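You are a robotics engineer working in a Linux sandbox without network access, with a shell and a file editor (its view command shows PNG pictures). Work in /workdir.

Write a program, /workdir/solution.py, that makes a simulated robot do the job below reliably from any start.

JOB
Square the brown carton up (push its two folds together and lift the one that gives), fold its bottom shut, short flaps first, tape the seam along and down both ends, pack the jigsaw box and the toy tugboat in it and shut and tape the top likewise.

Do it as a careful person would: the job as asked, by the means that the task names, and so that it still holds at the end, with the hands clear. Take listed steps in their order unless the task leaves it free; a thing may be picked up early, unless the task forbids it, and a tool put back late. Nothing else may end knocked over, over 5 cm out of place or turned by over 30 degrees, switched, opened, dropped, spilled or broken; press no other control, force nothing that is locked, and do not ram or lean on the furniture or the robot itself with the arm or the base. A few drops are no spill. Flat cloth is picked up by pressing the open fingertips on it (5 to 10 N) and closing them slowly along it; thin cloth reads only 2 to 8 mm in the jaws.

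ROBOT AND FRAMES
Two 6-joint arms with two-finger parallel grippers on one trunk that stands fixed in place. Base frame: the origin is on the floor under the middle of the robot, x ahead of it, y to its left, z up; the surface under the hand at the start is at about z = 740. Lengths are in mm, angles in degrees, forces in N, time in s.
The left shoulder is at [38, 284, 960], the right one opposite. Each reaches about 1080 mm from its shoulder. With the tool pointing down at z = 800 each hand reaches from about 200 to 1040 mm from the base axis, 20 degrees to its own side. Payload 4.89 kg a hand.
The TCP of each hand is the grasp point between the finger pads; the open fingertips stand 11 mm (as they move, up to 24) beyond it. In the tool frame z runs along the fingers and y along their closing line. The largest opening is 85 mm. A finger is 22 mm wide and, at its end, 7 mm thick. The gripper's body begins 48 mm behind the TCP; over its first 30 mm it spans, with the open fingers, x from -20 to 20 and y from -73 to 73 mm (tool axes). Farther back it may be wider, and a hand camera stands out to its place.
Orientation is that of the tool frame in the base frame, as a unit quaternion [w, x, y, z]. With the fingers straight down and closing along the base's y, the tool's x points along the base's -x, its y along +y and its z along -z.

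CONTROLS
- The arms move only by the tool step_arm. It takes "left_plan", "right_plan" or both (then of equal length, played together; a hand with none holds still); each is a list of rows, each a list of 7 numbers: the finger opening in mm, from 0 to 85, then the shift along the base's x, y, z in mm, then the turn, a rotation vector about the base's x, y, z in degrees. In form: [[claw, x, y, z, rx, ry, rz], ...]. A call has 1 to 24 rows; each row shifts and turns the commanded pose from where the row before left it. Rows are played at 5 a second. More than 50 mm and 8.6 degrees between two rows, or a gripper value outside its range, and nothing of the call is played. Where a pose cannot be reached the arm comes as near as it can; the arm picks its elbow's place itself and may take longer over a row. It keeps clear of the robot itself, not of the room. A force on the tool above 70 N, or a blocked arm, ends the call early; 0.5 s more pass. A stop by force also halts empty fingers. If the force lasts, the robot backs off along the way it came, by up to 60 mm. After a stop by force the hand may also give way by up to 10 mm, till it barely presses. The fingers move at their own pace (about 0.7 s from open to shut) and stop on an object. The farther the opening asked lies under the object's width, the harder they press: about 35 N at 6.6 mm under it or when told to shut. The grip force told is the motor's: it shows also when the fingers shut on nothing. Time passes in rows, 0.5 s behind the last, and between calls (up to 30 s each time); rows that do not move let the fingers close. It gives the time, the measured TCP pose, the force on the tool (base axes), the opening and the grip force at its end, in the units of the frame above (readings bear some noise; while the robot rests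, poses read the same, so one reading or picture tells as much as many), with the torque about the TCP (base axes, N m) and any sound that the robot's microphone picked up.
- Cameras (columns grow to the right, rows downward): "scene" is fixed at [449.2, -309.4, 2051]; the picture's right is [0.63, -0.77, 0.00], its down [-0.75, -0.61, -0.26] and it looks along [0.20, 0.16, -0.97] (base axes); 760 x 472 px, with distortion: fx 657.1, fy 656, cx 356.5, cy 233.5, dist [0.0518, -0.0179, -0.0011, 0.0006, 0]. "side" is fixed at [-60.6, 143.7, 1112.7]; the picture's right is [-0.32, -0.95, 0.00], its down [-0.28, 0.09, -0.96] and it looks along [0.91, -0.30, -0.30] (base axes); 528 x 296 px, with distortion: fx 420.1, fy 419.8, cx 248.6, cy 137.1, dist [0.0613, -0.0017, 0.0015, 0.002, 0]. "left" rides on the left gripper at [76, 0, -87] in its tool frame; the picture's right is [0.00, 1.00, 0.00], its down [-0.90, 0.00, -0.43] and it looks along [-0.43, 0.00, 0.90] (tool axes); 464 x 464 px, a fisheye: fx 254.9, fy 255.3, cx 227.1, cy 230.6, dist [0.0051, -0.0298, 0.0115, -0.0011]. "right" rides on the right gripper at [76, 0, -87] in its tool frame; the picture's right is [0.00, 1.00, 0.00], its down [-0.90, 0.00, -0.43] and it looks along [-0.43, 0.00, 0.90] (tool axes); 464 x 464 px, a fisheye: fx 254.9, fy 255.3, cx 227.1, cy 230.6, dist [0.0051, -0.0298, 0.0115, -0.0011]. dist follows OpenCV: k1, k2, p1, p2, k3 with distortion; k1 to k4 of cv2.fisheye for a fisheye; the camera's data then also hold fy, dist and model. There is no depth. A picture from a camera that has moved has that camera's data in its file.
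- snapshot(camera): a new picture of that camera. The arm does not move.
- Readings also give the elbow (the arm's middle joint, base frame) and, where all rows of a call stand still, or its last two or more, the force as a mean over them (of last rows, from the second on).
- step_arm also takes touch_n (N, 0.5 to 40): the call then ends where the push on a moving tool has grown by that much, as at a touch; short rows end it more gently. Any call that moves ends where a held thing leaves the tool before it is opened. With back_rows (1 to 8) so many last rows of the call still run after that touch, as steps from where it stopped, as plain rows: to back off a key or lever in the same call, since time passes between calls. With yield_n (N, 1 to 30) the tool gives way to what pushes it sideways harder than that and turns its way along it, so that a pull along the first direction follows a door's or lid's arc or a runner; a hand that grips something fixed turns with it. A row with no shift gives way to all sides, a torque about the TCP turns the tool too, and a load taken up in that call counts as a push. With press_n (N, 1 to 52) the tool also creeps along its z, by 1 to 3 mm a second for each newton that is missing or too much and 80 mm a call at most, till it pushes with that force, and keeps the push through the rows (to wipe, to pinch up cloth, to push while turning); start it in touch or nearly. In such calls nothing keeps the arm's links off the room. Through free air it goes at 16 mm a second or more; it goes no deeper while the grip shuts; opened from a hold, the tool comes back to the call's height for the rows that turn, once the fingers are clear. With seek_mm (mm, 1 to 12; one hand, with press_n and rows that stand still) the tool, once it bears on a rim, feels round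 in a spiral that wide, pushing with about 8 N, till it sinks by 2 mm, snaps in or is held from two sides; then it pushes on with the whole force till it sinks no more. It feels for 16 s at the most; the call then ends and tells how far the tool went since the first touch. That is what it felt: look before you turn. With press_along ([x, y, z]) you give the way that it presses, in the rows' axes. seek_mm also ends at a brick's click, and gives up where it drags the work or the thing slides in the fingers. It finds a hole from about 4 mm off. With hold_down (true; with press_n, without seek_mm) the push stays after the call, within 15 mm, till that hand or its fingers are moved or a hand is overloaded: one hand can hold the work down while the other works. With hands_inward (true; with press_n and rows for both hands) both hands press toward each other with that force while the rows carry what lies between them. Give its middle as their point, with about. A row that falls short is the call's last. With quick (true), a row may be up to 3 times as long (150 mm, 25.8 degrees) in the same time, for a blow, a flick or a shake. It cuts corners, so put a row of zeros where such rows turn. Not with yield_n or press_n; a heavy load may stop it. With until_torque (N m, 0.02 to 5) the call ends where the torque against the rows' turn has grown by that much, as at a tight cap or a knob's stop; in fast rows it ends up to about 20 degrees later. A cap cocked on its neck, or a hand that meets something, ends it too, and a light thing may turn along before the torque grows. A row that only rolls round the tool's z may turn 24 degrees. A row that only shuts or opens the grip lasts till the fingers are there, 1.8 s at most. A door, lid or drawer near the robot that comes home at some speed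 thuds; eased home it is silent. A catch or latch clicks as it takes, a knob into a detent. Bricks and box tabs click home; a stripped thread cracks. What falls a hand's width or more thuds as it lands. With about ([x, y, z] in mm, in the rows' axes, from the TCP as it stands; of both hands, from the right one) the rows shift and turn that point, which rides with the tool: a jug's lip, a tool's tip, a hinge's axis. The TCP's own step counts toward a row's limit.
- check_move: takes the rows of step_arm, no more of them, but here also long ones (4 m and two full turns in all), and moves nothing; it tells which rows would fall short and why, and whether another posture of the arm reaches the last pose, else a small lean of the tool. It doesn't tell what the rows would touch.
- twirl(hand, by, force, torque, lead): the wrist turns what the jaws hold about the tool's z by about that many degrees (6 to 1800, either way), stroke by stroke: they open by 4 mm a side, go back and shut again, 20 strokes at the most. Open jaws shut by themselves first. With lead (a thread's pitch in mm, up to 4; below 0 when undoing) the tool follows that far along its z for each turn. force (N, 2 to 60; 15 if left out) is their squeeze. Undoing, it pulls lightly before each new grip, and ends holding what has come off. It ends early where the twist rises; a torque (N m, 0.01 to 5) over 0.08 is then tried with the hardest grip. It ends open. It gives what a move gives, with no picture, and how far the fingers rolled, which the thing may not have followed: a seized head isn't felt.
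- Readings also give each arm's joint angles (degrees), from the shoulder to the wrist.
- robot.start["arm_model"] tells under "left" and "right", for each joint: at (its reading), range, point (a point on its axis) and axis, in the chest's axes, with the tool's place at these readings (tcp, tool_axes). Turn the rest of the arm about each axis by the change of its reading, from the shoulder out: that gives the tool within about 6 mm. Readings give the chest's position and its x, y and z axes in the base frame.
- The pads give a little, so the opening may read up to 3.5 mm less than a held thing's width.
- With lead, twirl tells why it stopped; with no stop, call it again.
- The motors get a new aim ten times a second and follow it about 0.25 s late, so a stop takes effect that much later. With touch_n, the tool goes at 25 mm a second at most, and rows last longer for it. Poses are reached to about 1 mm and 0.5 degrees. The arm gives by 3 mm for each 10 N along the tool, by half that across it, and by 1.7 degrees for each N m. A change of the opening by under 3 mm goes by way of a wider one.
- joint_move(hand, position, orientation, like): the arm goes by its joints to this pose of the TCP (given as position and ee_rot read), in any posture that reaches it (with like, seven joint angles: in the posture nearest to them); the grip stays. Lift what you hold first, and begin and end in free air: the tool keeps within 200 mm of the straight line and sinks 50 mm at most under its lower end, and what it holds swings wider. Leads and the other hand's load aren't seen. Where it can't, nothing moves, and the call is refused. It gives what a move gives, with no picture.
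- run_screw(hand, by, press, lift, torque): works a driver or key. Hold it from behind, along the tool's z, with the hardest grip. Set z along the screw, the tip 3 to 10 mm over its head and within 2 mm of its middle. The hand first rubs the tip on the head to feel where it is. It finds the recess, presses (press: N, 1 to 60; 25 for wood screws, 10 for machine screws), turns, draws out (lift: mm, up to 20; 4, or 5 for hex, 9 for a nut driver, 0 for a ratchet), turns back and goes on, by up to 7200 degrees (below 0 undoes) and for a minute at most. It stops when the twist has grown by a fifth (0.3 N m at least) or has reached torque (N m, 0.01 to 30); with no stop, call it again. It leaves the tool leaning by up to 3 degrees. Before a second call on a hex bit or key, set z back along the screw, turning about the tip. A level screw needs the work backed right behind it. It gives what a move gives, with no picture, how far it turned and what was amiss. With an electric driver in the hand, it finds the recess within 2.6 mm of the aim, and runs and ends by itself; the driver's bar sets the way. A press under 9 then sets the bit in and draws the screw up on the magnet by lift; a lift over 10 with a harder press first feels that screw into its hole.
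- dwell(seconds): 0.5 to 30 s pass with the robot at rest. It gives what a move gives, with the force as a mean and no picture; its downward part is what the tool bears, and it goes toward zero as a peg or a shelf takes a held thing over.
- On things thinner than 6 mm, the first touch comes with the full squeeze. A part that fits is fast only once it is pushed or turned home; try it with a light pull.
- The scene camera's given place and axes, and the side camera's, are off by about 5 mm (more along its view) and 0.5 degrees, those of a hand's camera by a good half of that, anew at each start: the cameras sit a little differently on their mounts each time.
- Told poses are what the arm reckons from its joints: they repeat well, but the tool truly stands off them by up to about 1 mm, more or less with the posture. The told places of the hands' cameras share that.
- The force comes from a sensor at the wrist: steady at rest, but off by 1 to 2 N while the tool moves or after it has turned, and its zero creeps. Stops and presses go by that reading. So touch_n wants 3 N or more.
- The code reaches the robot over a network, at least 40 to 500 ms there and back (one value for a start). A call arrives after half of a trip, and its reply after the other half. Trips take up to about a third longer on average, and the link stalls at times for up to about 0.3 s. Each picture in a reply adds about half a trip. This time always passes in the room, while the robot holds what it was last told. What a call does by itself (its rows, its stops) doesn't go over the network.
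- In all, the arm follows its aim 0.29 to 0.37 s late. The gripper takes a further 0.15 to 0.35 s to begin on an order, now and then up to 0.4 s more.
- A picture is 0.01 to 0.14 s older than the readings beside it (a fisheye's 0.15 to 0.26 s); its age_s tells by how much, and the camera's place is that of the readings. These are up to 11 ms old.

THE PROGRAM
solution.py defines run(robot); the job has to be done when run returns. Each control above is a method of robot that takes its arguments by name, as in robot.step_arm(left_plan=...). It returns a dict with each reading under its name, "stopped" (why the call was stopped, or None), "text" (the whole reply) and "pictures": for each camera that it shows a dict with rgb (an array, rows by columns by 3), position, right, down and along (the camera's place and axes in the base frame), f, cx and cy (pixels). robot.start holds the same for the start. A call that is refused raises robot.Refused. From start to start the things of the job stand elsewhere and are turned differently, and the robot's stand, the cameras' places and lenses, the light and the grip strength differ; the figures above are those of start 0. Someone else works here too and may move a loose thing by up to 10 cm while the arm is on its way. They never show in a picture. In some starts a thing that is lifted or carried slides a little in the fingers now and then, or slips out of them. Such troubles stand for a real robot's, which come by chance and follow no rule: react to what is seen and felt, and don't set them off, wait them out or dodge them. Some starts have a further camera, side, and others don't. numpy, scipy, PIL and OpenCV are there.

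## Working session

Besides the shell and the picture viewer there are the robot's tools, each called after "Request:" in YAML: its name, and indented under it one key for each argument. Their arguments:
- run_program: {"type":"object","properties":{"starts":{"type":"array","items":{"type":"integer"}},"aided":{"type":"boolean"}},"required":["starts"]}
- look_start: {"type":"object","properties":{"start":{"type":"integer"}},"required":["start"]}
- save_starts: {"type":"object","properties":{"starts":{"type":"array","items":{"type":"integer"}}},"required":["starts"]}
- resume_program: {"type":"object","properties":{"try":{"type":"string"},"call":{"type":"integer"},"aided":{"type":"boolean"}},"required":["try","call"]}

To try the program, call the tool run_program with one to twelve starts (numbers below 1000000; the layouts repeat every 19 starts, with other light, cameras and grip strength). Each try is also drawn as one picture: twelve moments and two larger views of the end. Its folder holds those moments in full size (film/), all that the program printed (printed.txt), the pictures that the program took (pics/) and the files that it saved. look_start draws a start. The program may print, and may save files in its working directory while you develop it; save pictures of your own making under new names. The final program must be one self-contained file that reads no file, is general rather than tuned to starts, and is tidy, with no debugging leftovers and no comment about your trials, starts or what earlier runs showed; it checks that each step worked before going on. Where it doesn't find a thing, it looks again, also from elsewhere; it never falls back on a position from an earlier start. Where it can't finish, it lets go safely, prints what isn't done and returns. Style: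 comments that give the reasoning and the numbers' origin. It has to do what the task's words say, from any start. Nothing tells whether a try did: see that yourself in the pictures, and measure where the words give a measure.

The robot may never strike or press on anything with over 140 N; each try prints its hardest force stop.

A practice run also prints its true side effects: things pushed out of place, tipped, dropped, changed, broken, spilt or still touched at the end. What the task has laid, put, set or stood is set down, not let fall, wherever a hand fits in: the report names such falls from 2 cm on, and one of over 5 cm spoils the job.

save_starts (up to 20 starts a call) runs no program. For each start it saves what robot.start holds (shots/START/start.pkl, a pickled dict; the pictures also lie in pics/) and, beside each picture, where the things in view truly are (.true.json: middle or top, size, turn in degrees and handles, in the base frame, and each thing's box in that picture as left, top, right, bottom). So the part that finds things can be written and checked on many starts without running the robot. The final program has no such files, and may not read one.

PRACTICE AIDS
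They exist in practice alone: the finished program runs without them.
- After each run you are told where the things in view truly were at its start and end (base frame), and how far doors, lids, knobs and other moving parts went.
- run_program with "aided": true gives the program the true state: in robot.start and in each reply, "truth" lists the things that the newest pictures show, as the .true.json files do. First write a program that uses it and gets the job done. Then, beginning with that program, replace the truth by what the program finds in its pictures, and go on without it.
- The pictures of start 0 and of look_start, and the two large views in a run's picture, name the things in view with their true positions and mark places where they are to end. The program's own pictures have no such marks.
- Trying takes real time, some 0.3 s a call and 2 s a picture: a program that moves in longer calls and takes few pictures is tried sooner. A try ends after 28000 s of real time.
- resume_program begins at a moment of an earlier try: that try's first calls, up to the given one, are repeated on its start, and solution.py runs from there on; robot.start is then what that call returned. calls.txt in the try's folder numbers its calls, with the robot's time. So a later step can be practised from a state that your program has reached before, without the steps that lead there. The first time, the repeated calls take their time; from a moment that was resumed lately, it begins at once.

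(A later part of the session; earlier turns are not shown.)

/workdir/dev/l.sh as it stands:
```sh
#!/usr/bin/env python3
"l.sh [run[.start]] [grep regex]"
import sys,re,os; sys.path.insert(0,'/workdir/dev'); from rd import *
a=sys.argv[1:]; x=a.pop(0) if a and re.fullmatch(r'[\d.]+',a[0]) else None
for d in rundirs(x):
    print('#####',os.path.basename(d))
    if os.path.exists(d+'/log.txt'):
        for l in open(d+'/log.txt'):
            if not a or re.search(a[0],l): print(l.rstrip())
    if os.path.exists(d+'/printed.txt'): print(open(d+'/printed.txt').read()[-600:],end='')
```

Request:
run_program:
  starts: [54,20,6,43,57,60,61,64,67,70,74,46]
  aided: true

```text
start 54: the program ran to its end; ended at 747 s after 230 calls; force stops 0; side effects: none; picture: runs/048_start54/film.png
truly, at the start (base frame, mm): brown carton middle [676.0, 45.0, 742.0], turned -6.0 degrees; jigsaw box middle [417.0, 43.0, 760.0], turned -28.0 degrees; brown carton inside top [671.0, -5.0, 818.0], turned -6.0 degrees; toy tugboat middle [356.0, -67.0, 763.0], turned -118.0 degrees; brown carton left top flap middle [651.0, 138.0, 748.0], turned to 0.0 degrees (shut 90.0, open 0.0); brown carton front top flap middle [686.0, 138.0, 742.0], turned to 0.0 degrees (shut 90.0, open 0.0); brown carton left wall middle [641.0, 48.0, 748.0], turned to 2.0 degrees (shut 90.0, open 0.0); leaflet middle [766.0, 416.0, 873.0], turned -3.0 degrees; brown carton back bottom flap middle [815.0, -65.0, 751.0], turned to 0.0 degrees (shut 90.0, open 0.0); brown carton front bottom flap middle [666.0, -49.0, 742.0], turned to 0.0 degrees (shut 90.0, open 0.0); brown carton right bottom flap middle [850.0, -65.0, 744.0], turned to -0.0 degrees (shut 90.0, open 0.0); brown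 carton left bottom flap middle [631.0, -41.0, 748.0], turned to 0.0 degrees (shut 90.0, open 0.0); brown carton back top flap middle [835.0, 122.0, 751.0], turned to 0.0 degrees (shut 90.0, open 0.0); brown carton back wall middle [825.0, 28.0, 751.0], turned to 178.0 degrees (shut 90.0, open 0.0); brown carton right top flap middle [870.0, 114.0, 744.0], turned to -0.0 degrees (shut 90.0, open 0.0); brown carton right wall middle [860.0, 25.0, 744.0], turned to 2.0 degrees (shut 90.0, open 0.0)
truly, at the end (base frame, mm): brown carton middle [681.0, -25.0, 871.0], turned 1.0 degrees; jigsaw box middle [417.0, 43.0, 760.0], turned -28.0 degrees; brown carton inside top [679.0, 51.0, 921.0], turned 1.0 degrees; toy tugboat middle [356.0, -67.0, 763.0], turned -118.0 degrees; brown carton back bottom flap middle [680.0, 98.0, 950.0], turned to 53.4 degrees (shut 90.0, open 0.0)
truly, parts that move: brown carton left top flap turns from 90 (shut) to 0 (open) degrees: 0 at the start, 0 to 0.4 on the way, 0.3 at the end; brown carton front top flap turns from 90 (shut) to 0 (open) degrees: 0 at the start, 0 to 0.3 on the way, 0 at the end; brown carton left wall turns from 90 (shut) to 0 (open) degrees: 2 at the start, 2 to 128.8 on the way, 89 at the end; brown carton back bottom flap turns from 90 (shut) to 0 (open) degrees: 0 at the start, 0 to 90.5 on the way, 53.4 at the end; brown carton front bottom flap turns from 90 (shut) to 0 (open) degrees: 0 at the start, 0 to 90.6 on the way, 53.4 at the end; brown carton right bottom flap turns from 90 (shut) to 0 (open) degrees: -0 at the start, -0.1 to 153.4 on the way, 93.3 at the end; brown carton left bottom flap turns from 90 (shut) to 0 (open) degrees: 0 at the start, 0 to 155.9 on the way, 94.9 at the end; brown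 carton back top flap turns from 90 (shut) to 0 (open) degrees: 0 at the start, 0 to 0.9 on the way, 0.8 at the end
Trouble while trying to tape the bottom: there is no way to drag the gun.
Trouble while trying to tape the bottom: there is no way to drag the gun.
Trouble while trying to tape the bottom: there is no way to drag the gun.
Trouble while trying to tape the bottom: there is no way to drag the gun.
Not done: tape the bottom; tip the carton on its side; tip it upright; spread its top flaps; pack the jigsaw box; pack the toy tugboat; fold the short top flaps; fold the long top flaps; tape the top; put the tape gun back; take the hands away.

start 20: the program ran to its end; ended at 1291 s after 392 calls; force stops 0; side effects: none; picture: runs/048_start20/film.png
truly, at the start (base frame, mm): brown carton middle [718.0, -127.0, 742.0], turned -63.0 degrees; jigsaw box middle [679.0, 155.0, 760.0], turned -152.0 degrees; brown carton inside top [673.0, -150.0, 818.0], turned -63.0 degrees; toy tugboat middle [575.0, 50.0, 763.0], turned -8.0 degrees; brown carton back bottom flap middle [702.0, -304.0, 751.0], turned to 0.0 degrees (shut 90.0, open 0.0); brown carton front bottom flap middle [634.0, -170.0, 742.0], turned to 0.0 degrees (shut 90.0, open 0.0); brown carton right bottom flap middle [722.0, -333.0, 744.0], turned to -0.0 degrees (shut 90.0, open 0.0); brown carton left bottom flap middle [622.0, -137.0, 748.0], turned to 0.0 degrees (shut 90.0, open 0.0); brown carton back wall middle [786.0, -261.0, 751.0], turned to 178.0 degrees (shut 90.0, open 0.0); brown carton right wall middle [802.0, -292.0, 744.0], turned to 2.0 degrees (shut 90.0, open 0.0); brown carton left wall middle [702.0, -96.0, 748.0], turned to 2.0 degrees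 (shut 90.0, open 0.0); brown carton back top flap middle [869.0, -218.0, 751.0], turned to 0.0 degrees (shut 90.0, open 0.0); brown carton right top flap middle [882.0, -251.0, 744.0], turned to -0.0 degrees (shut 90.0, open 0.0); brown carton front top flap middle [801.0, -85.0, 742.0], turned to 0.0 degrees (shut 90.0, open 0.0); brown carton left top flap middle [782.0, -55.0, 748.0], turned to 0.0 degrees (shut 90.0, open 0.0)
truly, at the end (base frame, mm): brown carton middle [704.0, -226.0, 797.0], turned 171.0 degrees; jigsaw box middle [740.0, -154.0, 766.0], turned 80.0 degrees; brown carton inside top [716.0, -150.0, 748.0], turned 171.0 degrees; toy tugboat middle [671.0, -134.0, 770.0], turned -97.0 degrees
truly, parts that move: brown carton back bottom flap turns from 90 (shut) to 0 (open) degrees: 0 at the start, 0 to 90.5 on the way, 90 at the end; brown carton front bottom flap turns from 90 (shut) to 0 (open) degrees: 0 at the start, 0 to 90.5 on the way, 90 at the end; brown carton right bottom flap turns from 90 (shut) to 0 (open) degrees: -0 at the start, -0 to 153.6 on the way, 89.7 at the end; brown carton left bottom flap turns from 90 (shut) to 0 (open) degrees: 0 at the start, -0.8 to 153.9 on the way, 89.7 at the end; brown carton back wall turns from 90 (shut) to 0 (open) degrees: 178 at the start, 51.8 to 178 on the way, 91.8 at the end; brown carton right wall turns from 90 (shut) to 0 (open) degrees: 2 at the start, 2 to 128.2 on the way, 88.2 at the end; brown carton left wall turns from 90 (shut) to 0 (open) degrees: 2 at the start, 2 to 128.2 on the way, 88.2 at the end; brown carton back top flap turns from 90 (shut) to 0 (open) degrees: 0 at the start, -50 to 90.5 on the way, 90.4 at the end
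The carton is packed and taped.

start 6: the program ran to its end; ended at 1275 s after 380 calls; force stops 0; side effects: none; picture: runs/048_start6/film.png
truly, at the start (base frame, mm): brown carton middle [616.0, -41.0, 742.0], turned -61.0 degrees; jigsaw box middle [607.0, 234.0, 760.0], turned -92.0 degrees; brown carton inside top [573.0, -65.0, 818.0], turned -61.0 degrees; toy tugboat middle [473.0, 194.0, 763.0], turned -154.0 degrees; brown carton back bottom flap middle [607.0, -218.0, 751.0], turned to 0.0 degrees (shut 90.0, open 0.0); brown carton right bottom flap middle [628.0, -247.0, 744.0], turned to -0.0 degrees (shut 90.0, open 0.0); brown carton back wall middle [689.0, -172.0, 751.0], turned to 178.0 degrees (shut 90.0, open 0.0); brown carton right wall middle [706.0, -203.0, 744.0], turned to 2.0 degrees (shut 90.0, open 0.0); brown carton front bottom flap middle [534.0, -87.0, 742.0], turned to 0.0 degrees (shut 90.0, open 0.0); brown carton back top flap middle [771.0, -126.0, 751.0], turned to 0.0 degrees (shut 90.0, open 0.0); brown carton right top flap middle [785.0, -159.0, 744.0], turned to -0.0 degrees (shut 90.0, open 0.0); brown carton left bottom flap middle [520.0, -54.0, 748.0], turned to 0.0 degrees (shut 90.0, open 0.0); brown carton left wall middle [599.0, -11.0, 748.0], turned to 2.0 degrees (shut 90.0, open 0.0); brown carton front top flap middle [698.0, 4.0, 742.0], turned to 0.0 degrees (shut 90.0, open 0.0); leaflet middle [936.0, 153.0, 873.0], turned -48.0 degrees; brown carton left top flap middle [677.0, 33.0, 748.0], turned to 0.0 degrees (shut 90.0, open 0.0)
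truly, at the end (base frame, mm): brown carton middle [682.0, -177.0, 797.0], turned -158.0 degrees; jigsaw box middle [677.0, -96.0, 766.0], turned -66.0 degrees; brown carton inside top [654.0, -106.0, 748.0], turned -158.0 degrees; toy tugboat middle [616.0, -131.0, 770.0], turned 114.0 degrees
truly, parts that move: brown carton back bottom flap turns from 90 (shut) to 0 (open) degrees: 0 at the start, 0 to 90.5 on the way, 90 at the end; brown carton right bottom flap turns from 90 (shut) to 0 (open) degrees: -0 at the start, -0.1 to 155.1 on the way, 89.7 at the end; brown carton back wall turns from 90 (shut) to 0 (open) degrees: 178 at the start, 50.7 to 178 on the way, 91.3 at the end; brown carton right wall turns from 90 (shut) to 0 (open) degrees: 2 at the start, 2 to 129.3 on the way, 88.7 at the end; brown carton front bottom flap turns from 90 (shut) to 0 (open) degrees: 0 at the start, 0 to 90.6 on the way, 90 at the end; brown carton back top flap turns from 90 (shut) to 0 (open) degrees: 0 at the start, -48.3 to 90.5 on the way, 90.5 at the end; brown carton right top flap turns from 90 (shut) to 0 (open) degrees: -0 at the start, -1.5 to 153.7 on the way, 93.4 at the end; brown carton left bottom flap turns from 90 (shut) to 0 (open) degrees: 0 at the start, -1 to 155.4 on the way, 89.7 at the end
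The carton is packed and taped.

start 43: the program ran to its end; ended at 1511 s after 483 calls; force stops 0; side effects: none; picture: runs/048_start43/film.png
truly, at the start (base frame, mm): brown carton middle [586.0, 47.0, 742.0], turned -64.0 degrees; jigsaw box middle [483.0, 217.0, 760.0], turned -177.0 degrees; brown carton inside top [541.0, 25.0, 818.0], turned -64.0 degrees; toy tugboat middle [333.0, 171.0, 763.0], turned -151.0 degrees; brown carton back bottom flap middle [569.0, -129.0, 751.0], turned to 0.0 degrees (shut 90.0, open 0.0); brown carton back wall middle [653.0, -87.0, 751.0], turned to 178.0 degrees (shut 90.0, open 0.0); brown carton right bottom flap middle [588.0, -159.0, 744.0], turned to -0.0 degrees (shut 90.0, open 0.0); brown carton front bottom flap middle [502.0, 5.0, 742.0], turned to 0.0 degrees (shut 90.0, open 0.0); brown carton right wall middle [668.0, -119.0, 744.0], turned to 2.0 degrees (shut 90.0, open 0.0); brown carton left bottom flap middle [490.0, 38.0, 748.0], turned to 0.0 degrees (shut 90.0, open 0.0); brown carton left wall middle [570.0, 78.0, 748.0], turned to 2.0 degrees (shut 90.0, open 0.0); brown carton back top flap middle [737.0, -46.0, 751.0], turned to 0.0 degrees (shut 90.0, open 0.0); brown carton right top flap middle [749.0, -79.0, 744.0], turned to -0.0 degrees (shut 90.0, open 0.0); brown carton front top flap middle [670.0, 89.0, 742.0], turned to 0.0 degrees (shut 90.0, open 0.0); brown carton left top flap middle [651.0, 118.0, 748.0], turned to 0.0 degrees (shut 90.0, open 0.0)
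truly, at the end (base frame, mm): brown carton middle [569.0, -80.0, 797.0], turned 140.0 degrees; jigsaw box middle [638.0, -36.0, 766.0], turned -129.0 degrees; brown carton inside top [618.0, -20.0, 748.0], turned 140.0 degrees; toy tugboat middle [578.0, 0.0, 770.0], turned 51.0 degrees
truly, parts that move: brown carton back bottom flap turns from 90 (shut) to 0 (open) degrees: 0 at the start, 0 to 90.5 on the way, 90 at the end; brown carton back wall turns from 90 (shut) to 0 (open) degrees: 178 at the start, 48.7 to 178 on the way, 90.6 at the end; brown carton right bottom flap turns from 90 (shut) to 0 (open) degrees: -0 at the start, -0 to 154.6 on the way, 89.7 at the end; brown carton front bottom flap turns from 90 (shut) to 0 (open) degrees: 0 at the start, 0 to 90.6 on the way, 90 at the end; brown carton right wall turns from 90 (shut) to 0 (open) degrees: 2 at the start, 2 to 131.3 on the way, 89.4 at the end; brown carton left bottom flap turns from 90 (shut) to 0 (open) degrees: 0 at the start, 0 to 154.8 on the way, 89.7 at the end; brown carton left wall turns from 90 (shut) to 0 (open) degrees: 2 at the start, 2 to 131.3 on the way, 89.4 at the end; brown carton back top flap turns from 90 (shut) to 0 (open) degrees: 0 at the start, -49.5 to 90.5 on the way, 90.5 at the end
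Trouble while trying to pack the jigsaw box: the left hand lost what it held.
The jigsaw box has slipped from the fingers.
Trouble while trying to pack the jigsaw box: found no free way for the arms.
Trouble while trying to pack the jigsaw box: found no free way for the arms.
The carton is packed and taped.

start 57: the program ran to its end; ended at 1335 s after 397 calls; force stops 0; side effects: none; picture: runs/048_start57/film.png
truly, at the start (base frame, mm): brown carton middle [703.0, -119.0, 742.0], turned -32.0 degrees; jigsaw box middle [550.0, 86.0, 760.0], turned 41.0 degrees; brown carton inside top [677.0, -161.0, 818.0], turned -32.0 degrees; toy tugboat middle [493.0, -53.0, 763.0], turned -119.0 degrees; brown carton back bottom flap middle [780.0, -278.0, 751.0], turned to 0.0 degrees (shut 90.0, open 0.0); brown carton front bottom flap middle [653.0, -199.0, 742.0], turned to 0.0 degrees (shut 90.0, open 0.0); brown carton left bottom flap middle [626.0, -177.0, 748.0], turned to 0.0 degrees (shut 90.0, open 0.0); brown carton left top flap middle [721.0, -24.0, 748.0], turned to 0.0 degrees (shut 90.0, open 0.0); brown carton back wall middle [830.0, -199.0, 751.0], turned to 178.0 degrees (shut 90.0, open 0.0); brown carton left wall middle [674.0, -101.0, 748.0], turned to 2.0 degrees (shut 90.0, open 0.0); brown carton front top flap middle [753.0, -40.0, 742.0], turned to 0.0 degrees (shut 90.0, open 0.0)
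truly, at the end (base frame, mm): brown carton middle [706.0, -229.0, 797.0], turned 170.0 degrees; jigsaw box middle [744.0, -160.0, 766.0], turned -101.0 degrees; brown carton inside top [720.0, -154.0, 748.0], turned 170.0 degrees; toy tugboat middle [677.0, -138.0, 770.0], turned -99.0 degrees
truly, parts that move: brown carton back bottom flap turns from 90 (shut) to 0 (open) degrees: 0 at the start, 0 to 90.5 on the way, 90 at the end; brown carton front bottom flap turns from 90 (shut) to 0 (open) degrees: 0 at the start, 0 to 90.6 on the way, 90 at the end; brown carton left bottom flap turns from 90 (shut) to 0 (open) degrees: 0 at the start, 0 to 154.7 on the way, 89.7 at the end; brown carton left top flap turns from 90 (shut) to 0 (open) degrees: 0 at the start, 0 to 155.8 on the way, 94.7 at the end; brown carton back wall turns from 90 (shut) to 0 (open) degrees: 178 at the start, 50.2 to 178 on the way, 90.8 at the end; brown carton left wall turns from 90 (shut) to 0 (open) degrees: 2 at the start, 2 to 129.8 on the way, 89.2 at the end; brown carton front top flap turns from 90 (shut) to 0 (open) degrees: 0 at the start, -49.6 to 90.6 on the way, 90.5 at the end; brown carton back top flap turns from 90 (shut) to 0 (open) degrees: 0 at the start, -47.4 to 90.5 on the way, 90.5 at the end
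The carton is packed and taped.

start 60: the program ran to its end; ended at 1297 s after 379 calls; force stops 0; side effects: none; picture: runs/048_start60/film.png
truly, at the start (base frame, mm): brown carton middle [679.0, -103.0, 742.0], turned -66.0 degrees; jigsaw box middle [706.0, 149.0, 760.0], turned -93.0 degrees; brown carton inside top [634.0, -123.0, 818.0], turned -66.0 degrees; toy tugboat middle [484.0, 58.0, 763.0], turned 125.0 degrees; brown carton back bottom flap middle [654.0, -278.0, 751.0], turned to 0.0 degrees (shut 90.0, open 0.0); brown carton right bottom flap middle [672.0, -308.0, 744.0], turned to -0.0 degrees (shut 90.0, open 0.0); brown carton front bottom flap middle [593.0, -141.0, 742.0], turned to 0.0 degrees (shut 90.0, open 0.0); brown carton left bottom flap middle [583.0, -107.0, 748.0], turned to 0.0 degrees (shut 90.0, open 0.0); brown carton back wall middle [740.0, -240.0, 751.0], turned to 178.0 degrees (shut 90.0, open 0.0); brown carton right wall middle [754.0, -272.0, 744.0], turned to 2.0 degrees (shut 90.0, open 0.0); brown carton left wall middle [665.0, -70.0, 748.0], turned to 2.0 degrees (shut 90.0, open 0.0); brown carton back top flap middle [826.0, -202.0, 751.0], turned to 0.0 degrees (shut 90.0, open 0.0); brown carton right top flap middle [836.0, -235.0, 744.0], turned to -0.0 degrees (shut 90.0, open 0.0); brown carton front top flap middle [765.0, -65.0, 742.0], turned to 0.0 degrees (shut 90.0, open 0.0)
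truly, at the end (base frame, mm): brown carton middle [711.0, -246.0, 797.0], turned 170.0 degrees; jigsaw box middle [748.0, -176.0, 766.0], turned -101.0 degrees; brown carton inside top [725.0, -170.0, 748.0], turned 170.0 degrees; toy tugboat middle [682.0, -153.0, 770.0], turned -100.0 degrees
truly, parts that move: brown carton back bottom flap turns from 90 (shut) to 0 (open) degrees: 0 at the start, 0 to 90.5 on the way, 90 at the end; brown carton right bottom flap turns from 90 (shut) to 0 (open) degrees: -0 at the start, -0.3 to 154.6 on the way, 89.7 at the end; brown carton front bottom flap turns from 90 (shut) to 0 (open) degrees: 0 at the start, 0 to 90.5 on the way, 90 at the end; brown carton left bottom flap turns from 90 (shut) to 0 (open) degrees: 0 at the start, -0.1 to 154.1 on the way, 89.7 at the end; brown carton back wall turns from 90 (shut) to 0 (open) degrees: 178 at the start, 51 to 178 on the way, 91.4 at the end; brown carton right wall turns from 90 (shut) to 0 (open) degrees: 2 at the start, 2 to 129 on the way, 88.6 at the end; brown carton left wall turns from 90 (shut) to 0 (open) degrees: 2 at the start, 2 to 129 on the way, 88.6 at the end; brown carton back top flap turns from 90 (shut) to 0 (open) degrees: 0 at the start, -48.5 to 90.5 on the way, 90.5 at the end
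The carton is packed and taped.

start 61: the program ran to its end; ended at 1311 s after 377 calls; force stops 0; side effects: none; picture: runs/048_start61/film.png
truly, at the start (base frame, mm): brown carton middle [750.0, -20.0, 742.0], turned -62.0 degrees; jigsaw box middle [640.0, 234.0, 760.0], turned 133.0 degrees; brown carton inside top [706.0, -43.0, 818.0], turned -62.0 degrees; toy tugboat middle [487.0, 124.0, 763.0], turned 143.0 degrees; brown carton back bottom flap middle [737.0, -196.0, 751.0], turned to 0.0 degrees (shut 90.0, open 0.0); brown carton right bottom flap middle [757.0, -225.0, 744.0], turned to -0.0 degrees (shut 90.0, open 0.0); brown carton back wall middle [820.0, -152.0, 751.0], turned to 178.0 degrees (shut 90.0, open 0.0); brown carton right wall middle [837.0, -183.0, 744.0], turned to 2.0 degrees (shut 90.0, open 0.0); brown carton front bottom flap middle [667.0, -64.0, 742.0], turned to 0.0 degrees (shut 90.0, open 0.0); brown carton left bottom flap middle [654.0, -31.0, 748.0], turned to 0.0 degrees (shut 90.0, open 0.0); brown carton right top flap middle [916.0, -141.0, 744.0], turned to -0.0 degrees (shut 90.0, open 0.0); brown carton back top flap middle [903.0, -108.0, 751.0], turned to 0.0 degrees (shut 90.0, open 0.0); brown carton left wall middle [734.0, 11.0, 748.0], turned to 2.0 degrees (shut 90.0, open 0.0); brown carton left top flap middle [813.0, 53.0, 748.0], turned to 0.0 degrees (shut 90.0, open 0.0); brown carton front top flap middle [833.0, 24.0, 742.0], turned to 0.0 degrees (shut 90.0, open 0.0)
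truly, at the end (base frame, mm): brown carton middle [709.0, -198.0, 797.0], turned 170.0 degrees; jigsaw box middle [748.0, -128.0, 766.0], turned -99.0 degrees; brown carton inside top [723.0, -123.0, 748.0], turned 170.0 degrees; toy tugboat middle [679.0, -120.0, 770.0], turned 81.0 degrees
truly, parts that move: brown carton back bottom flap turns from 90 (shut) to 0 (open) degrees: 0 at the start, 0 to 90.5 on the way, 90 at the end; brown carton right bottom flap turns from 90 (shut) to 0 (open) degrees: -0 at the start, -0.2 to 153.5 on the way, 89.7 at the end; brown carton back wall turns from 90 (shut) to 0 (open) degrees: 178 at the start, 51.5 to 178 on the way, 91.3 at the end; brown carton right wall turns from 90 (shut) to 0 (open) degrees: 2 at the start, 2 to 128.5 on the way, 88.7 at the end; brown carton front bottom flap turns from 90 (shut) to 0 (open) degrees: 0 at the start, 0 to 90.5 on the way, 90 at the end; brown carton left bottom flap turns from 90 (shut) to 0 (open) degrees: 0 at the start, 0 to 155.1 on the way, 89.7 at the end; brown carton right top flap turns from 90 (shut) to 0 (open) degrees: -0 at the start, -1.5 to 153.7 on the way, 93.3 at the end; brown carton back top flap turns from 90 (shut) to 0 (open) degrees: 0 at the start, -49.2 to 90.5 on the way, 90.5 at the end
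The carton is packed and taped.

start 64: the program ran to its end; ended at 1229 s after 372 calls; force stops 0; side effects: none; picture: runs/048_start64/film.png
truly, at the start (base frame, mm): brown carton middle [638.0, -37.0, 742.0], turned -57.0 degrees; jigsaw box middle [509.0, 172.0, 760.0], turned 177.0 degrees; brown carton inside top [596.0, -63.0, 818.0], turned -57.0 degrees; toy tugboat middle [419.0, 18.0, 763.0], turned -71.0 degrees; brown carton right bottom flap middle [663.0, -241.0, 744.0], turned to -0.0 degrees (shut 90.0, open 0.0); brown carton back bottom flap middle [640.0, -213.0, 751.0], turned to 0.0 degrees (shut 90.0, open 0.0); brown carton right wall middle [738.0, -192.0, 744.0], turned to 2.0 degrees (shut 90.0, open 0.0); brown carton back wall middle [719.0, -163.0, 751.0], turned to 178.0 degrees (shut 90.0, open 0.0); brown carton left wall middle [619.0, -7.0, 748.0], turned to 2.0 degrees (shut 90.0, open 0.0); brown carton left top flap middle [695.0, 42.0, 748.0], turned to 0.0 degrees (shut 90.0, open 0.0); brown carton left bottom flap middle [543.0, -56.0, 748.0], turned to 0.0 degrees (shut 90.0, open 0.0); brown carton front top flap middle [717.0, 14.0, 742.0], turned to 0.0 degrees (shut 90.0, open 0.0); brown carton right top flap middle [814.0, -143.0, 744.0], turned to -0.0 degrees (shut 90.0, open 0.0); brown carton back top flap middle [798.0, -112.0, 751.0], turned to 0.0 degrees (shut 90.0, open 0.0); brown carton front bottom flap middle [559.0, -87.0, 742.0], turned to 0.0 degrees (shut 90.0, open 0.0); red tape gun middle [978.0, -352.0, 769.0], turned 59.0 degrees
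truly, at the end (base frame, mm): brown carton middle [666.0, -181.0, 797.0], turned 170.0 degrees; jigsaw box middle [705.0, -111.0, 766.0], turned -99.0 degrees; brown carton inside top [680.0, -105.0, 748.0], turned 170.0 degrees; toy tugboat middle [636.0, -106.0, 770.0], turned 81.0 degrees
truly, parts that move: brown carton right bottom flap turns from 90 (shut) to 0 (open) degrees: -0 at the start, -0 to 155.4 on the way, 89.7 at the end; brown carton back bottom flap turns from 90 (shut) to 0 (open) degrees: 0 at the start, 0 to 90.6 on the way, 90 at the end; brown carton right wall turns from 90 (shut) to 0 (open) degrees: 2 at the start, 2 to 128.2 on the way, 89.3 at the end; brown carton back wall turns from 90 (shut) to 0 (open) degrees: 178 at the start, 51.8 to 178 on the way, 90.7 at the end; brown carton left wall turns from 90 (shut) to 0 (open) degrees: 2 at the start, 2 to 128.2 on the way, 89.3 at the end; brown carton left top flap turns from 90 (shut) to 0 (open) degrees: 0 at the start, 0 to 156.4 on the way, 95 at the end; brown carton left bottom flap turns from 90 (shut) to 0 (open) degrees: 0 at the start, -0.1 to 154.1 on the way, 89.7 at the end; brown carton front top flap turns from 90 (shut) to 0 (open) degrees: 0 at the start, -48.9 to 90.6 on the way, 90.4 at the end
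The carton is packed and taped.

start 67: the program ran to its end; ended at 1497 s after 425 calls; force stops 0; side effects: none; picture: runs/048_start67/film.png
truly, at the start (base frame, mm): brown carton middle [776.0, -97.0, 742.0], turned -80.0 degrees; jigsaw box middle [780.0, 145.0, 760.0], turned 20.0 degrees; brown carton inside top [727.0, -106.0, 818.0], turned -80.0 degrees; toy tugboat middle [649.0, 126.0, 763.0], turned -88.0 degrees; brown carton back bottom flap middle [711.0, -261.0, 751.0], turned to 0.0 degrees (shut 90.0, open 0.0); brown carton right bottom flap middle [721.0, -295.0, 744.0], turned to -0.0 degrees (shut 90.0, open 0.0); brown carton back wall middle [803.0, -244.0, 751.0], turned to 178.0 degrees (shut 90.0, open 0.0); brown carton front bottom flap middle [684.0, -114.0, 742.0], turned to 0.0 degrees (shut 90.0, open 0.0); brown carton right wall middle [809.0, -279.0, 744.0], turned to 2.0 degrees (shut 90.0, open 0.0); brown carton left bottom flap middle [681.0, -78.0, 748.0], turned to 0.0 degrees (shut 90.0, open 0.0); brown carton left wall middle [770.0, -62.0, 748.0], turned to 2.0 degrees (shut 90.0, open 0.0); brown carton back top flap middle [895.0, -228.0, 751.0], turned to 0.0 degrees (shut 90.0, open 0.0); brown carton right top flap middle [898.0, -263.0, 744.0], turned to -0.0 degrees (shut 90.0, open 0.0); brown carton front top flap middle [869.0, -80.0, 742.0], turned to 0.0 degrees (shut 90.0, open 0.0); brown carton left top flap middle [858.0, -46.0, 748.0], turned to 0.0 degrees (shut 90.0, open 0.0)
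truly, at the end (base frame, mm): brown carton middle [723.0, -244.0, 797.0], turned 171.0 degrees; jigsaw box middle [760.0, -168.0, 766.0], turned 81.0 degrees; brown carton inside top [736.0, -168.0, 748.0], turned 171.0 degrees; toy tugboat middle [693.0, -154.0, 770.0], turned -101.0 degrees
truly, parts that move: brown carton back bottom flap turns from 90 (shut) to 0 (open) degrees: 0 at the start, 0 to 90.5 on the way, 90 at the end; brown carton right bottom flap turns from 90 (shut) to 0 (open) degrees: -0 at the start, -0.1 to 153 on the way, 89.7 at the end; brown carton back wall turns from 90 (shut) to 0 (open) degrees: 178 at the start, 51.4 to 178 on the way, 91.3 at the end; brown carton front bottom flap turns from 90 (shut) to 0 (open) degrees: 0 at the start, 0 to 90.5 on the way, 90 at the end; brown carton right wall turns from 90 (shut) to 0 (open) degrees: 2 at the start, 2 to 128.6 on the way, 88.7 at the end; brown carton left bottom flap turns from 90 (shut) to 0 (open) degrees: 0 at the start, -0.4 to 155.4 on the way, 89.7 at the end; brown carton left wall turns from 90 (shut) to 0 (open) degrees: 2 at the start, 2 to 128.6 on the way, 88.7 at the end; brown carton back top flap turns from 90 (shut) to 0 (open) degrees: 0 at the start, -47.9 to 90.4 on the way, 90.4 at the end
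The carton is packed and taped.

start 70: the program ran to its end; ended at 1269 s after 376 calls; force stops 0; side effects: none; picture: runs/048_start70/film.png
truly, at the start (base frame, mm): brown carton middle [620.0, -59.0, 742.0], turned -63.0 degrees; jigsaw box middle [621.0, 142.0, 760.0], turned -150.0 degrees; brown carton inside top [576.0, -81.0, 818.0], turned -63.0 degrees; toy tugboat middle [435.0, 99.0, 763.0], turned -113.0 degrees; brown carton back bottom flap middle [604.0, -235.0, 751.0], turned to 0.0 degrees (shut 90.0, open 0.0); brown carton right bottom flap middle [623.0, -265.0, 744.0], turned to -0.0 degrees (shut 90.0, open 0.0); brown carton back wall middle [688.0, -193.0, 751.0], turned to 178.0 degrees (shut 90.0, open 0.0); brown carton right wall middle [703.0, -224.0, 744.0], turned to 2.0 degrees (shut 90.0, open 0.0); brown carton front bottom flap middle [536.0, -101.0, 742.0], turned to 0.0 degrees (shut 90.0, open 0.0); brown carton left bottom flap middle [524.0, -68.0, 748.0], turned to 0.0 degrees (shut 90.0, open 0.0); brown carton back top flap middle [771.0, -151.0, 751.0], turned to 0.0 degrees (shut 90.0, open 0.0); brown carton left wall middle [604.0, -28.0, 748.0], turned to 2.0 degrees (shut 90.0, open 0.0); brown carton right top flap middle [784.0, -184.0, 744.0], turned to -0.0 degrees (shut 90.0, open 0.0); brown carton front top flap middle [704.0, -17.0, 742.0], turned to 0.0 degrees (shut 90.0, open 0.0); brown carton left top flap middle [685.0, 13.0, 748.0], turned to 0.0 degrees (shut 90.0, open 0.0); leaflet middle [986.0, 103.0, 873.0], turned -48.0 degrees
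truly, at the end (base frame, mm): brown carton middle [635.0, -189.0, 797.0], turned 159.0 degrees; jigsaw box middle [686.0, -124.0, 766.0], turned 70.0 degrees; brown carton inside top [663.0, -118.0, 748.0], turned 159.0 degrees; toy tugboat middle [621.0, -104.0, 770.0], turned 70.0 degrees
truly, parts that move: brown carton back bottom flap turns from 90 (shut) to 0 (open) degrees: 0 at the start, 0 to 90.5 on the way, 90 at the end; brown carton right bottom flap turns from 90 (shut) to 0 (open) degrees: -0 at the start, -0.2 to 154.3 on the way, 89.7 at the end; brown carton back wall turns from 90 (shut) to 0 (open) degrees: 178 at the start, 51 to 178 on the way, 91.3 at the end; brown carton right wall turns from 90 (shut) to 0 (open) degrees: 2 at the start, 2 to 129 on the way, 88.7 at the end; brown carton front bottom flap turns from 90 (shut) to 0 (open) degrees: 0 at the start, 0 to 90.5 on the way, 90 at the end; brown carton left bottom flap turns from 90 (shut) to 0 (open) degrees: 0 at the start, 0 to 155.1 on the way, 89.7 at the end; brown carton back top flap turns from 90 (shut) to 0 (open) degrees: 0 at the start, -49.6 to 90.5 on the way, 90.4 at the end; brown carton left wall turns from 90 (shut) to 0 (open) degrees: 2 at the start, 2 to 129 on the way, 88.7 at the end
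The carton is packed and taped.

start 74: the program ran to its end; ended at 1313 s after 376 calls; force stops 0; side effects: none; picture: runs/048_start74/film.png
truly, at the start (base frame, mm): brown carton middle [597.0, 19.0, 742.0], turned -27.0 degrees; jigsaw box middle [629.0, 268.0, 760.0], turned -129.0 degrees; brown carton inside top [575.0, -25.0, 818.0], turned -27.0 degrees; toy tugboat middle [387.0, 33.0, 763.0], turned 159.0 degrees; brown carton left bottom flap middle [525.0, -45.0, 748.0], turned to 0.0 degrees (shut 90.0, open 0.0); brown carton front bottom flap middle [555.0, -65.0, 742.0], turned to 0.0 degrees (shut 90.0, open 0.0); brown carton left top flap middle [607.0, 115.0, 748.0], turned to 0.0 degrees (shut 90.0, open 0.0); brown carton back bottom flap middle [688.0, -133.0, 751.0], turned to 0.0 degrees (shut 90.0, open 0.0); brown carton front top flap middle [640.0, 103.0, 742.0], turned to 0.0 degrees (shut 90.0, open 0.0); brown carton left wall middle [566.0, 35.0, 748.0], turned to 2.0 degrees (shut 90.0, open 0.0); brown carton back wall middle [731.0, -49.0, 751.0], turned to 178.0 degrees (shut 90.0, open 0.0); leaflet middle [949.0, 145.0, 873.0], turned -51.0 degrees; brown carton back top flap middle [773.0, 35.0, 751.0], turned to 0.0 degrees (shut 90.0, open 0.0)
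truly, at the end (base frame, mm): brown carton middle [707.0, -165.0, 797.0], turned -179.0 degrees; jigsaw box middle [731.0, -86.0, 766.0], turned 92.0 degrees; brown carton inside top [705.0, -88.0, 748.0], turned -179.0 degrees; toy tugboat middle [662.0, -93.0, 770.0], turned 90.0 degrees
truly, parts that move: brown carton left bottom flap turns from 90 (shut) to 0 (open) degrees: 0 at the start, 0 to 153.9 on the way, 89.7 at the end; brown carton front bottom flap turns from 90 (shut) to 0 (open) degrees: 0 at the start, 0 to 90.5 on the way, 90 at the end; brown carton left top flap turns from 90 (shut) to 0 (open) degrees: 0 at the start, 0 to 155.5 on the way, 94.5 at the end; brown carton back bottom flap turns from 90 (shut) to 0 (open) degrees: 0 at the start, 0 to 90.5 on the way, 90 at the end; brown carton front top flap turns from 90 (shut) to 0 (open) degrees: 0 at the start, -49.1 to 90.5 on the way, 90.5 at the end; brown carton left wall turns from 90 (shut) to 0 (open) degrees: 2 at the start, 2 to 128.1 on the way, 89.1 at the end; brown carton back wall turns from 90 (shut) to 0 (open) degrees: 178 at the start, 51.9 to 178 on the way, 90.9 at the end; brown carton back top flap turns from 90 (shut) to 0 (open) degrees: 0 at the start, -50.6 to 90.5 on the way, 90.5 at the end
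The carton is packed and taped.

start 46: the program ran to its end; ended at 1357 s after 415 calls; force stops 0; side effects: none; picture: runs/048_start46/film.png
truly, at the start (base frame, mm): jigsaw box middle [991.0, 71.0, 760.0], turned -72.0 degrees; brown carton inside top [782.0, -170.0, 818.0], turned -98.0 degrees; toy tugboat middle [817.0, 134.0, 763.0], turned 53.0 degrees; brown carton back bottom flap middle [718.0, -312.0, 751.0], turned to 0.0 degrees (shut 90.0, open 0.0); brown carton right bottom flap middle [717.0, -347.0, 744.0], turned to -0.0 degrees (shut 90.0, open 0.0); brown carton back wall middle [811.0, -325.0, 751.0], turned to 178.0 degrees (shut 90.0, open 0.0); brown carton right wall middle [806.0, -360.0, 744.0], turned to 2.0 degrees (shut 90.0, open 0.0); brown carton front bottom flap middle [738.0, -164.0, 742.0], turned to 0.0 degrees (shut 90.0, open 0.0); brown carton left bottom flap middle [747.0, -129.0, 748.0], turned to 0.0 degrees (shut 90.0, open 0.0); brown carton left wall middle [836.0, -142.0, 748.0], turned to 2.0 degrees (shut 90.0, open 0.0); brown carton back top flap middle [904.0, -338.0, 751.0], turned to 0.0 degrees (shut 90.0, open 0.0); brown carton right top flap middle [895.0, -372.0, 744.0], turned to -0.0 degrees (shut 90.0, open 0.0); brown carton front top flap middle [924.0, -189.0, 742.0], turned to 0.0 degrees (shut 90.0, open 0.0); brown carton left top flap middle [925.0, -154.0, 748.0], turned to 0.0 degrees (shut 90.0, open 0.0)
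truly, at the end (base frame, mm): brown carton middle [730.0, -293.0, 797.0], turned 170.0 degrees; jigsaw box middle [769.0, -220.0, 766.0], turned -102.0 degrees; brown carton inside top [744.0, -217.0, 748.0], turned 170.0 degrees; toy tugboat middle [701.0, -204.0, 770.0], turned -101.0 degrees
truly, parts that move: brown carton back bottom flap turns from 90 (shut) to 0 (open) degrees: 0 at the start, 0 to 90.5 on the way, 90 at the end; brown carton right bottom flap turns from 90 (shut) to 0 (open) degrees: -0 at the start, -0 to 154.6 on the way, 89.7 at the end; brown carton back wall turns from 90 (shut) to 0 (open) degrees: 178 at the start, 51.5 to 178 on the way, 90.9 at the end; brown carton right wall turns from 90 (shut) to 0 (open) degrees: 2 at the start, 2 to 128.5 on the way, 89.1 at the end; brown carton front bottom flap turns from 90 (shut) to 0 (open) degrees: 0 at the start, 0 to 90.6 on the way, 90 at the end; brown carton left bottom flap turns from 90 (shut) to 0 (open) degrees: 0 at the start, 0 to 155.7 on the way, 89.7 at the end; brown carton left wall turns from 90 (shut) to 0 (open) degrees: 2 at the start, 2 to 128.5 on the way, 89.1 at the end; brown carton back top flap turns from 90 (shut) to 0 (open) degrees: 0 at the start, -48.5 to 90.5 on the way, 90.5 at the end
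The carton is packed and taped.
```

```bash
cd /workdir/dev; timeout 200 python3 tails.py 48; ./l.sh 48 'FAIL|ABORT|dragged' | cut -c1-210
```

```text
48.6  Bfar:54 Bnear:63 [-5.2,1.2 -5.8,0.5 -4.7,1.0 -5.6,0.8 0.5,0.0]
       Tfar:74 Tnear:74 [-5.4,0.6 -6.0,1.2 -4.6,0.5 -5.8,1.3 0.2,0.0]
48.20  Bnear:59 [1.2,0.2 -8.4,0.3 -7.4,1.2 -7.2,1.5 -0.2,0.6]
       Tfar:74 Tnear:74 [-5.3,0.3 -6.3,1.1 -6.1,1.6 -6.5,1.3 -0.1,0.1]
48.43  Bfar:59 Bnear:61 [-1.4,1.7 -6.9,1.3 -6.3,2.6 -7.1,2.4 0.1,1.0]
       Tfar:74 Tnear:74 [-2.0,1.9 -7.7,2.1 -6.7,2.1 -6.5,3.0 -0.2,1.4]
48.46  Bnear:59 [-6.7,-1.0 -5.4,0.4 -7.1,-0.1 -6.8,0.0 0.1,-1.5]
       Tfar:74 Tnear:74 [-2.9,0.1 -5.2,0.1 -7.5,-0.5 -5.8,0.0 0.0,-1.1]
48.54
48.57  Bnear:58 [-0.2,-1.1 -6.5,-1.0 -6.3,-0.5 -6.6,-0.4 -0.3,-1.8]
       Tfar:74 Tnear:74 [-0.0,-0.9 -8.0,-0.8 -5.9,-0.3 -6.4,0.1 0.1,-1.1]
48.60  Bnear:56 [0.0,-0.4 -6.6,0.2 -6.3,0.0 -6.2,0.4 0.0,-0.3]
       Tfar:74 Tnear:74 [0.3,-0.6 -5.5,0.0 -6.0,0.1 -6.2,0.4 0.1,-0.2]
48.61  Bnear:55 [0.1,-0.3 -7.2,-0.2 -6.1,0.7 -6.5,0.9 -0.1,-0.7]
       Tfar:74 Tnear:74 [0.1,-0.3 -6.1,-0.9 -6.7,0.3 -6.7,0.8 -0.1,-0.9]
48.64  Bfar:60 Bnear:54 [0.2,1.3 -7.8,1.5 -7.0,2.4 -7.4,2.7 0.1,0.3]
       Tfar:74 Tnear:74 [0.8,1.8 -7.7,1.3 -7.5,3.0 -7.2,2.7 0.0,1.5]
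48.67  Bnear:66 [0.7,-2.4 -6.1,-3.3 -6.2,-1.9 -7.0,-1.4 0.2,-2.4]
       Tfar:74 Tnear:74 [0.9,-2.7 -7.3,-2.4 -5.8,-1.8 -5.8,-2.2 0.2,-2.5]
48.70  Bfar:61 Bnear:60 [1.5,-1.1 -5.7,-1.6 -6.1,0.0 -6.5,-0.6 -0.2,-1.5]
       Tfar:74 Tnear:74 [-5.1,-1.4 -5.9,-1.1 -7.6,-0.5 -5.9,0.6 -0.2,-1.0]
48.74  Bnear:59 [-9.0,1.8 -7.3,1.0 -6.9,3.0 -6.3,2.4 -0.3,1.7]
       Tnear:74 [1.8,0.5 -7.7,1.1 -6.6,0.9 -7.8,1.8 -1.5,0.6]
##### 048_start6
The carton is packed and taped.
##### 048_start20
The carton is packed and taped.
##### 048_start43
  FAIL#236 Failed('the left hand lost what it held') move:1224 < travel:1303 < approach:1453 < pack:1975 C[568,-80,797] y140 t90 Kb=90 Kt=-22 Fb=90 Ft=-21 Lb=92 W=89 Rb=92
  dragged jigsaw box goal [519,196,-34] now [520,194,-34]
  FAIL#276 Failed('found no free way for the arms') travel:1305 < approach:1453 < pack:1975 C[568,-80,797] y140 t90 Kb=90 Kt=-22 Fb=90 Ft=-21 Lb=92 W=89 Rb=92
  FAIL#310 Failed('found no free way for the arms') travel:1305 < approach:1453 < pack:1975 C[568,-80,797] y140 t90 Kb=90 Kt=-22 Fb=90 Ft=-21 Lb=92 W=89 Rb=92
Trouble while trying to pack the jigsaw box: the left hand lost what it held.
The jigsaw box has slipped from the fingers.
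Trouble while trying to pack the jigsaw box: found no free way for the arms.
Trouble while trying to pack the jigsaw box: found no free way for the arms.
The carton is packed and taped.
##### 048_start46
  dragged carton goal [786,-209,-98] now [788,-211,-98]
  dragged jigsaw box goal [846,0,108] now [848,1,107]
The carton is packed and taped.
##### 048_start54
  dragged carton goal [729,19,-47] now [735,16,-39]
  dragged carton goal [735,16,-49] now [736,17,-49]
  dragged gun goal [1023,51,51] now [1089,78,116]
  FAIL#214 Failed('there is no way to drag the gun') drag:997 < drag:1597 < fetch:1626 < tape:1845 C[681,-25,871] y1 t90 Kb=53 Fb=53 Lb=95 W=89 Rb=93
  FAIL#220 Failed('there is no way to drag the gun') drag:997 < drag:1597 < fetch:1626 < tape:1845 C[681,-25,871] y1 t90 Kb=53 Fb=53 Lb=95 W=89 Rb=93
  FAIL#223 Failed('there is no way to drag the gun') drag:997 < drag:1597 < fetch:1626 < tape:1845 C[681,-25,871] y1 t90 Kb=53 Fb=53 Lb=95 W=89 Rb=93
  FAIL#226 Failed('there is no way to drag the gun') drag:997 < drag:1597 < fetch:1626 < tape:1845 C[681,-25,871] y1 t90 Kb=53 Fb=53 Lb=95 W=89 Rb=93
Trouble while trying to tape the bottom: there is no way to drag the gun.
Trouble while trying to tape the bottom: there is no way to drag the gun.
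Trouble while trying to tape the bottom: there is no way to drag the gun.
Trouble while trying to tape the bottom: there is no way to drag the gun.
Not done: tape the bottom; tip the carton on its side; tip it upright; spread its top flaps; pack the jigsaw box; pack the toy tugboat; fold the short top flaps; fold the long top flaps; tape the top; put the t
##### 048_start57
  dragged carton goal [748,-195,-52] now [758,-184,-45]
The carton is packed and taped.
##### 048_start60
The carton is packed and taped.
##### 048_start61
The carton is packed and taped.
##### 048_start64
The carton is packed and taped.
##### 048_start67
  dragged gun goal [1098,-312,42] now [1097,-314,42]
  dragged gun goal [1168,-304,42] now [1164,-303,43]
The carton is packed and taped.
##### 048_start70
The carton is packed and taped.
##### 048_start74
  dragged carton goal [693,-97,-67] now [696,-88,-64]
The carton is packed and taped.
```

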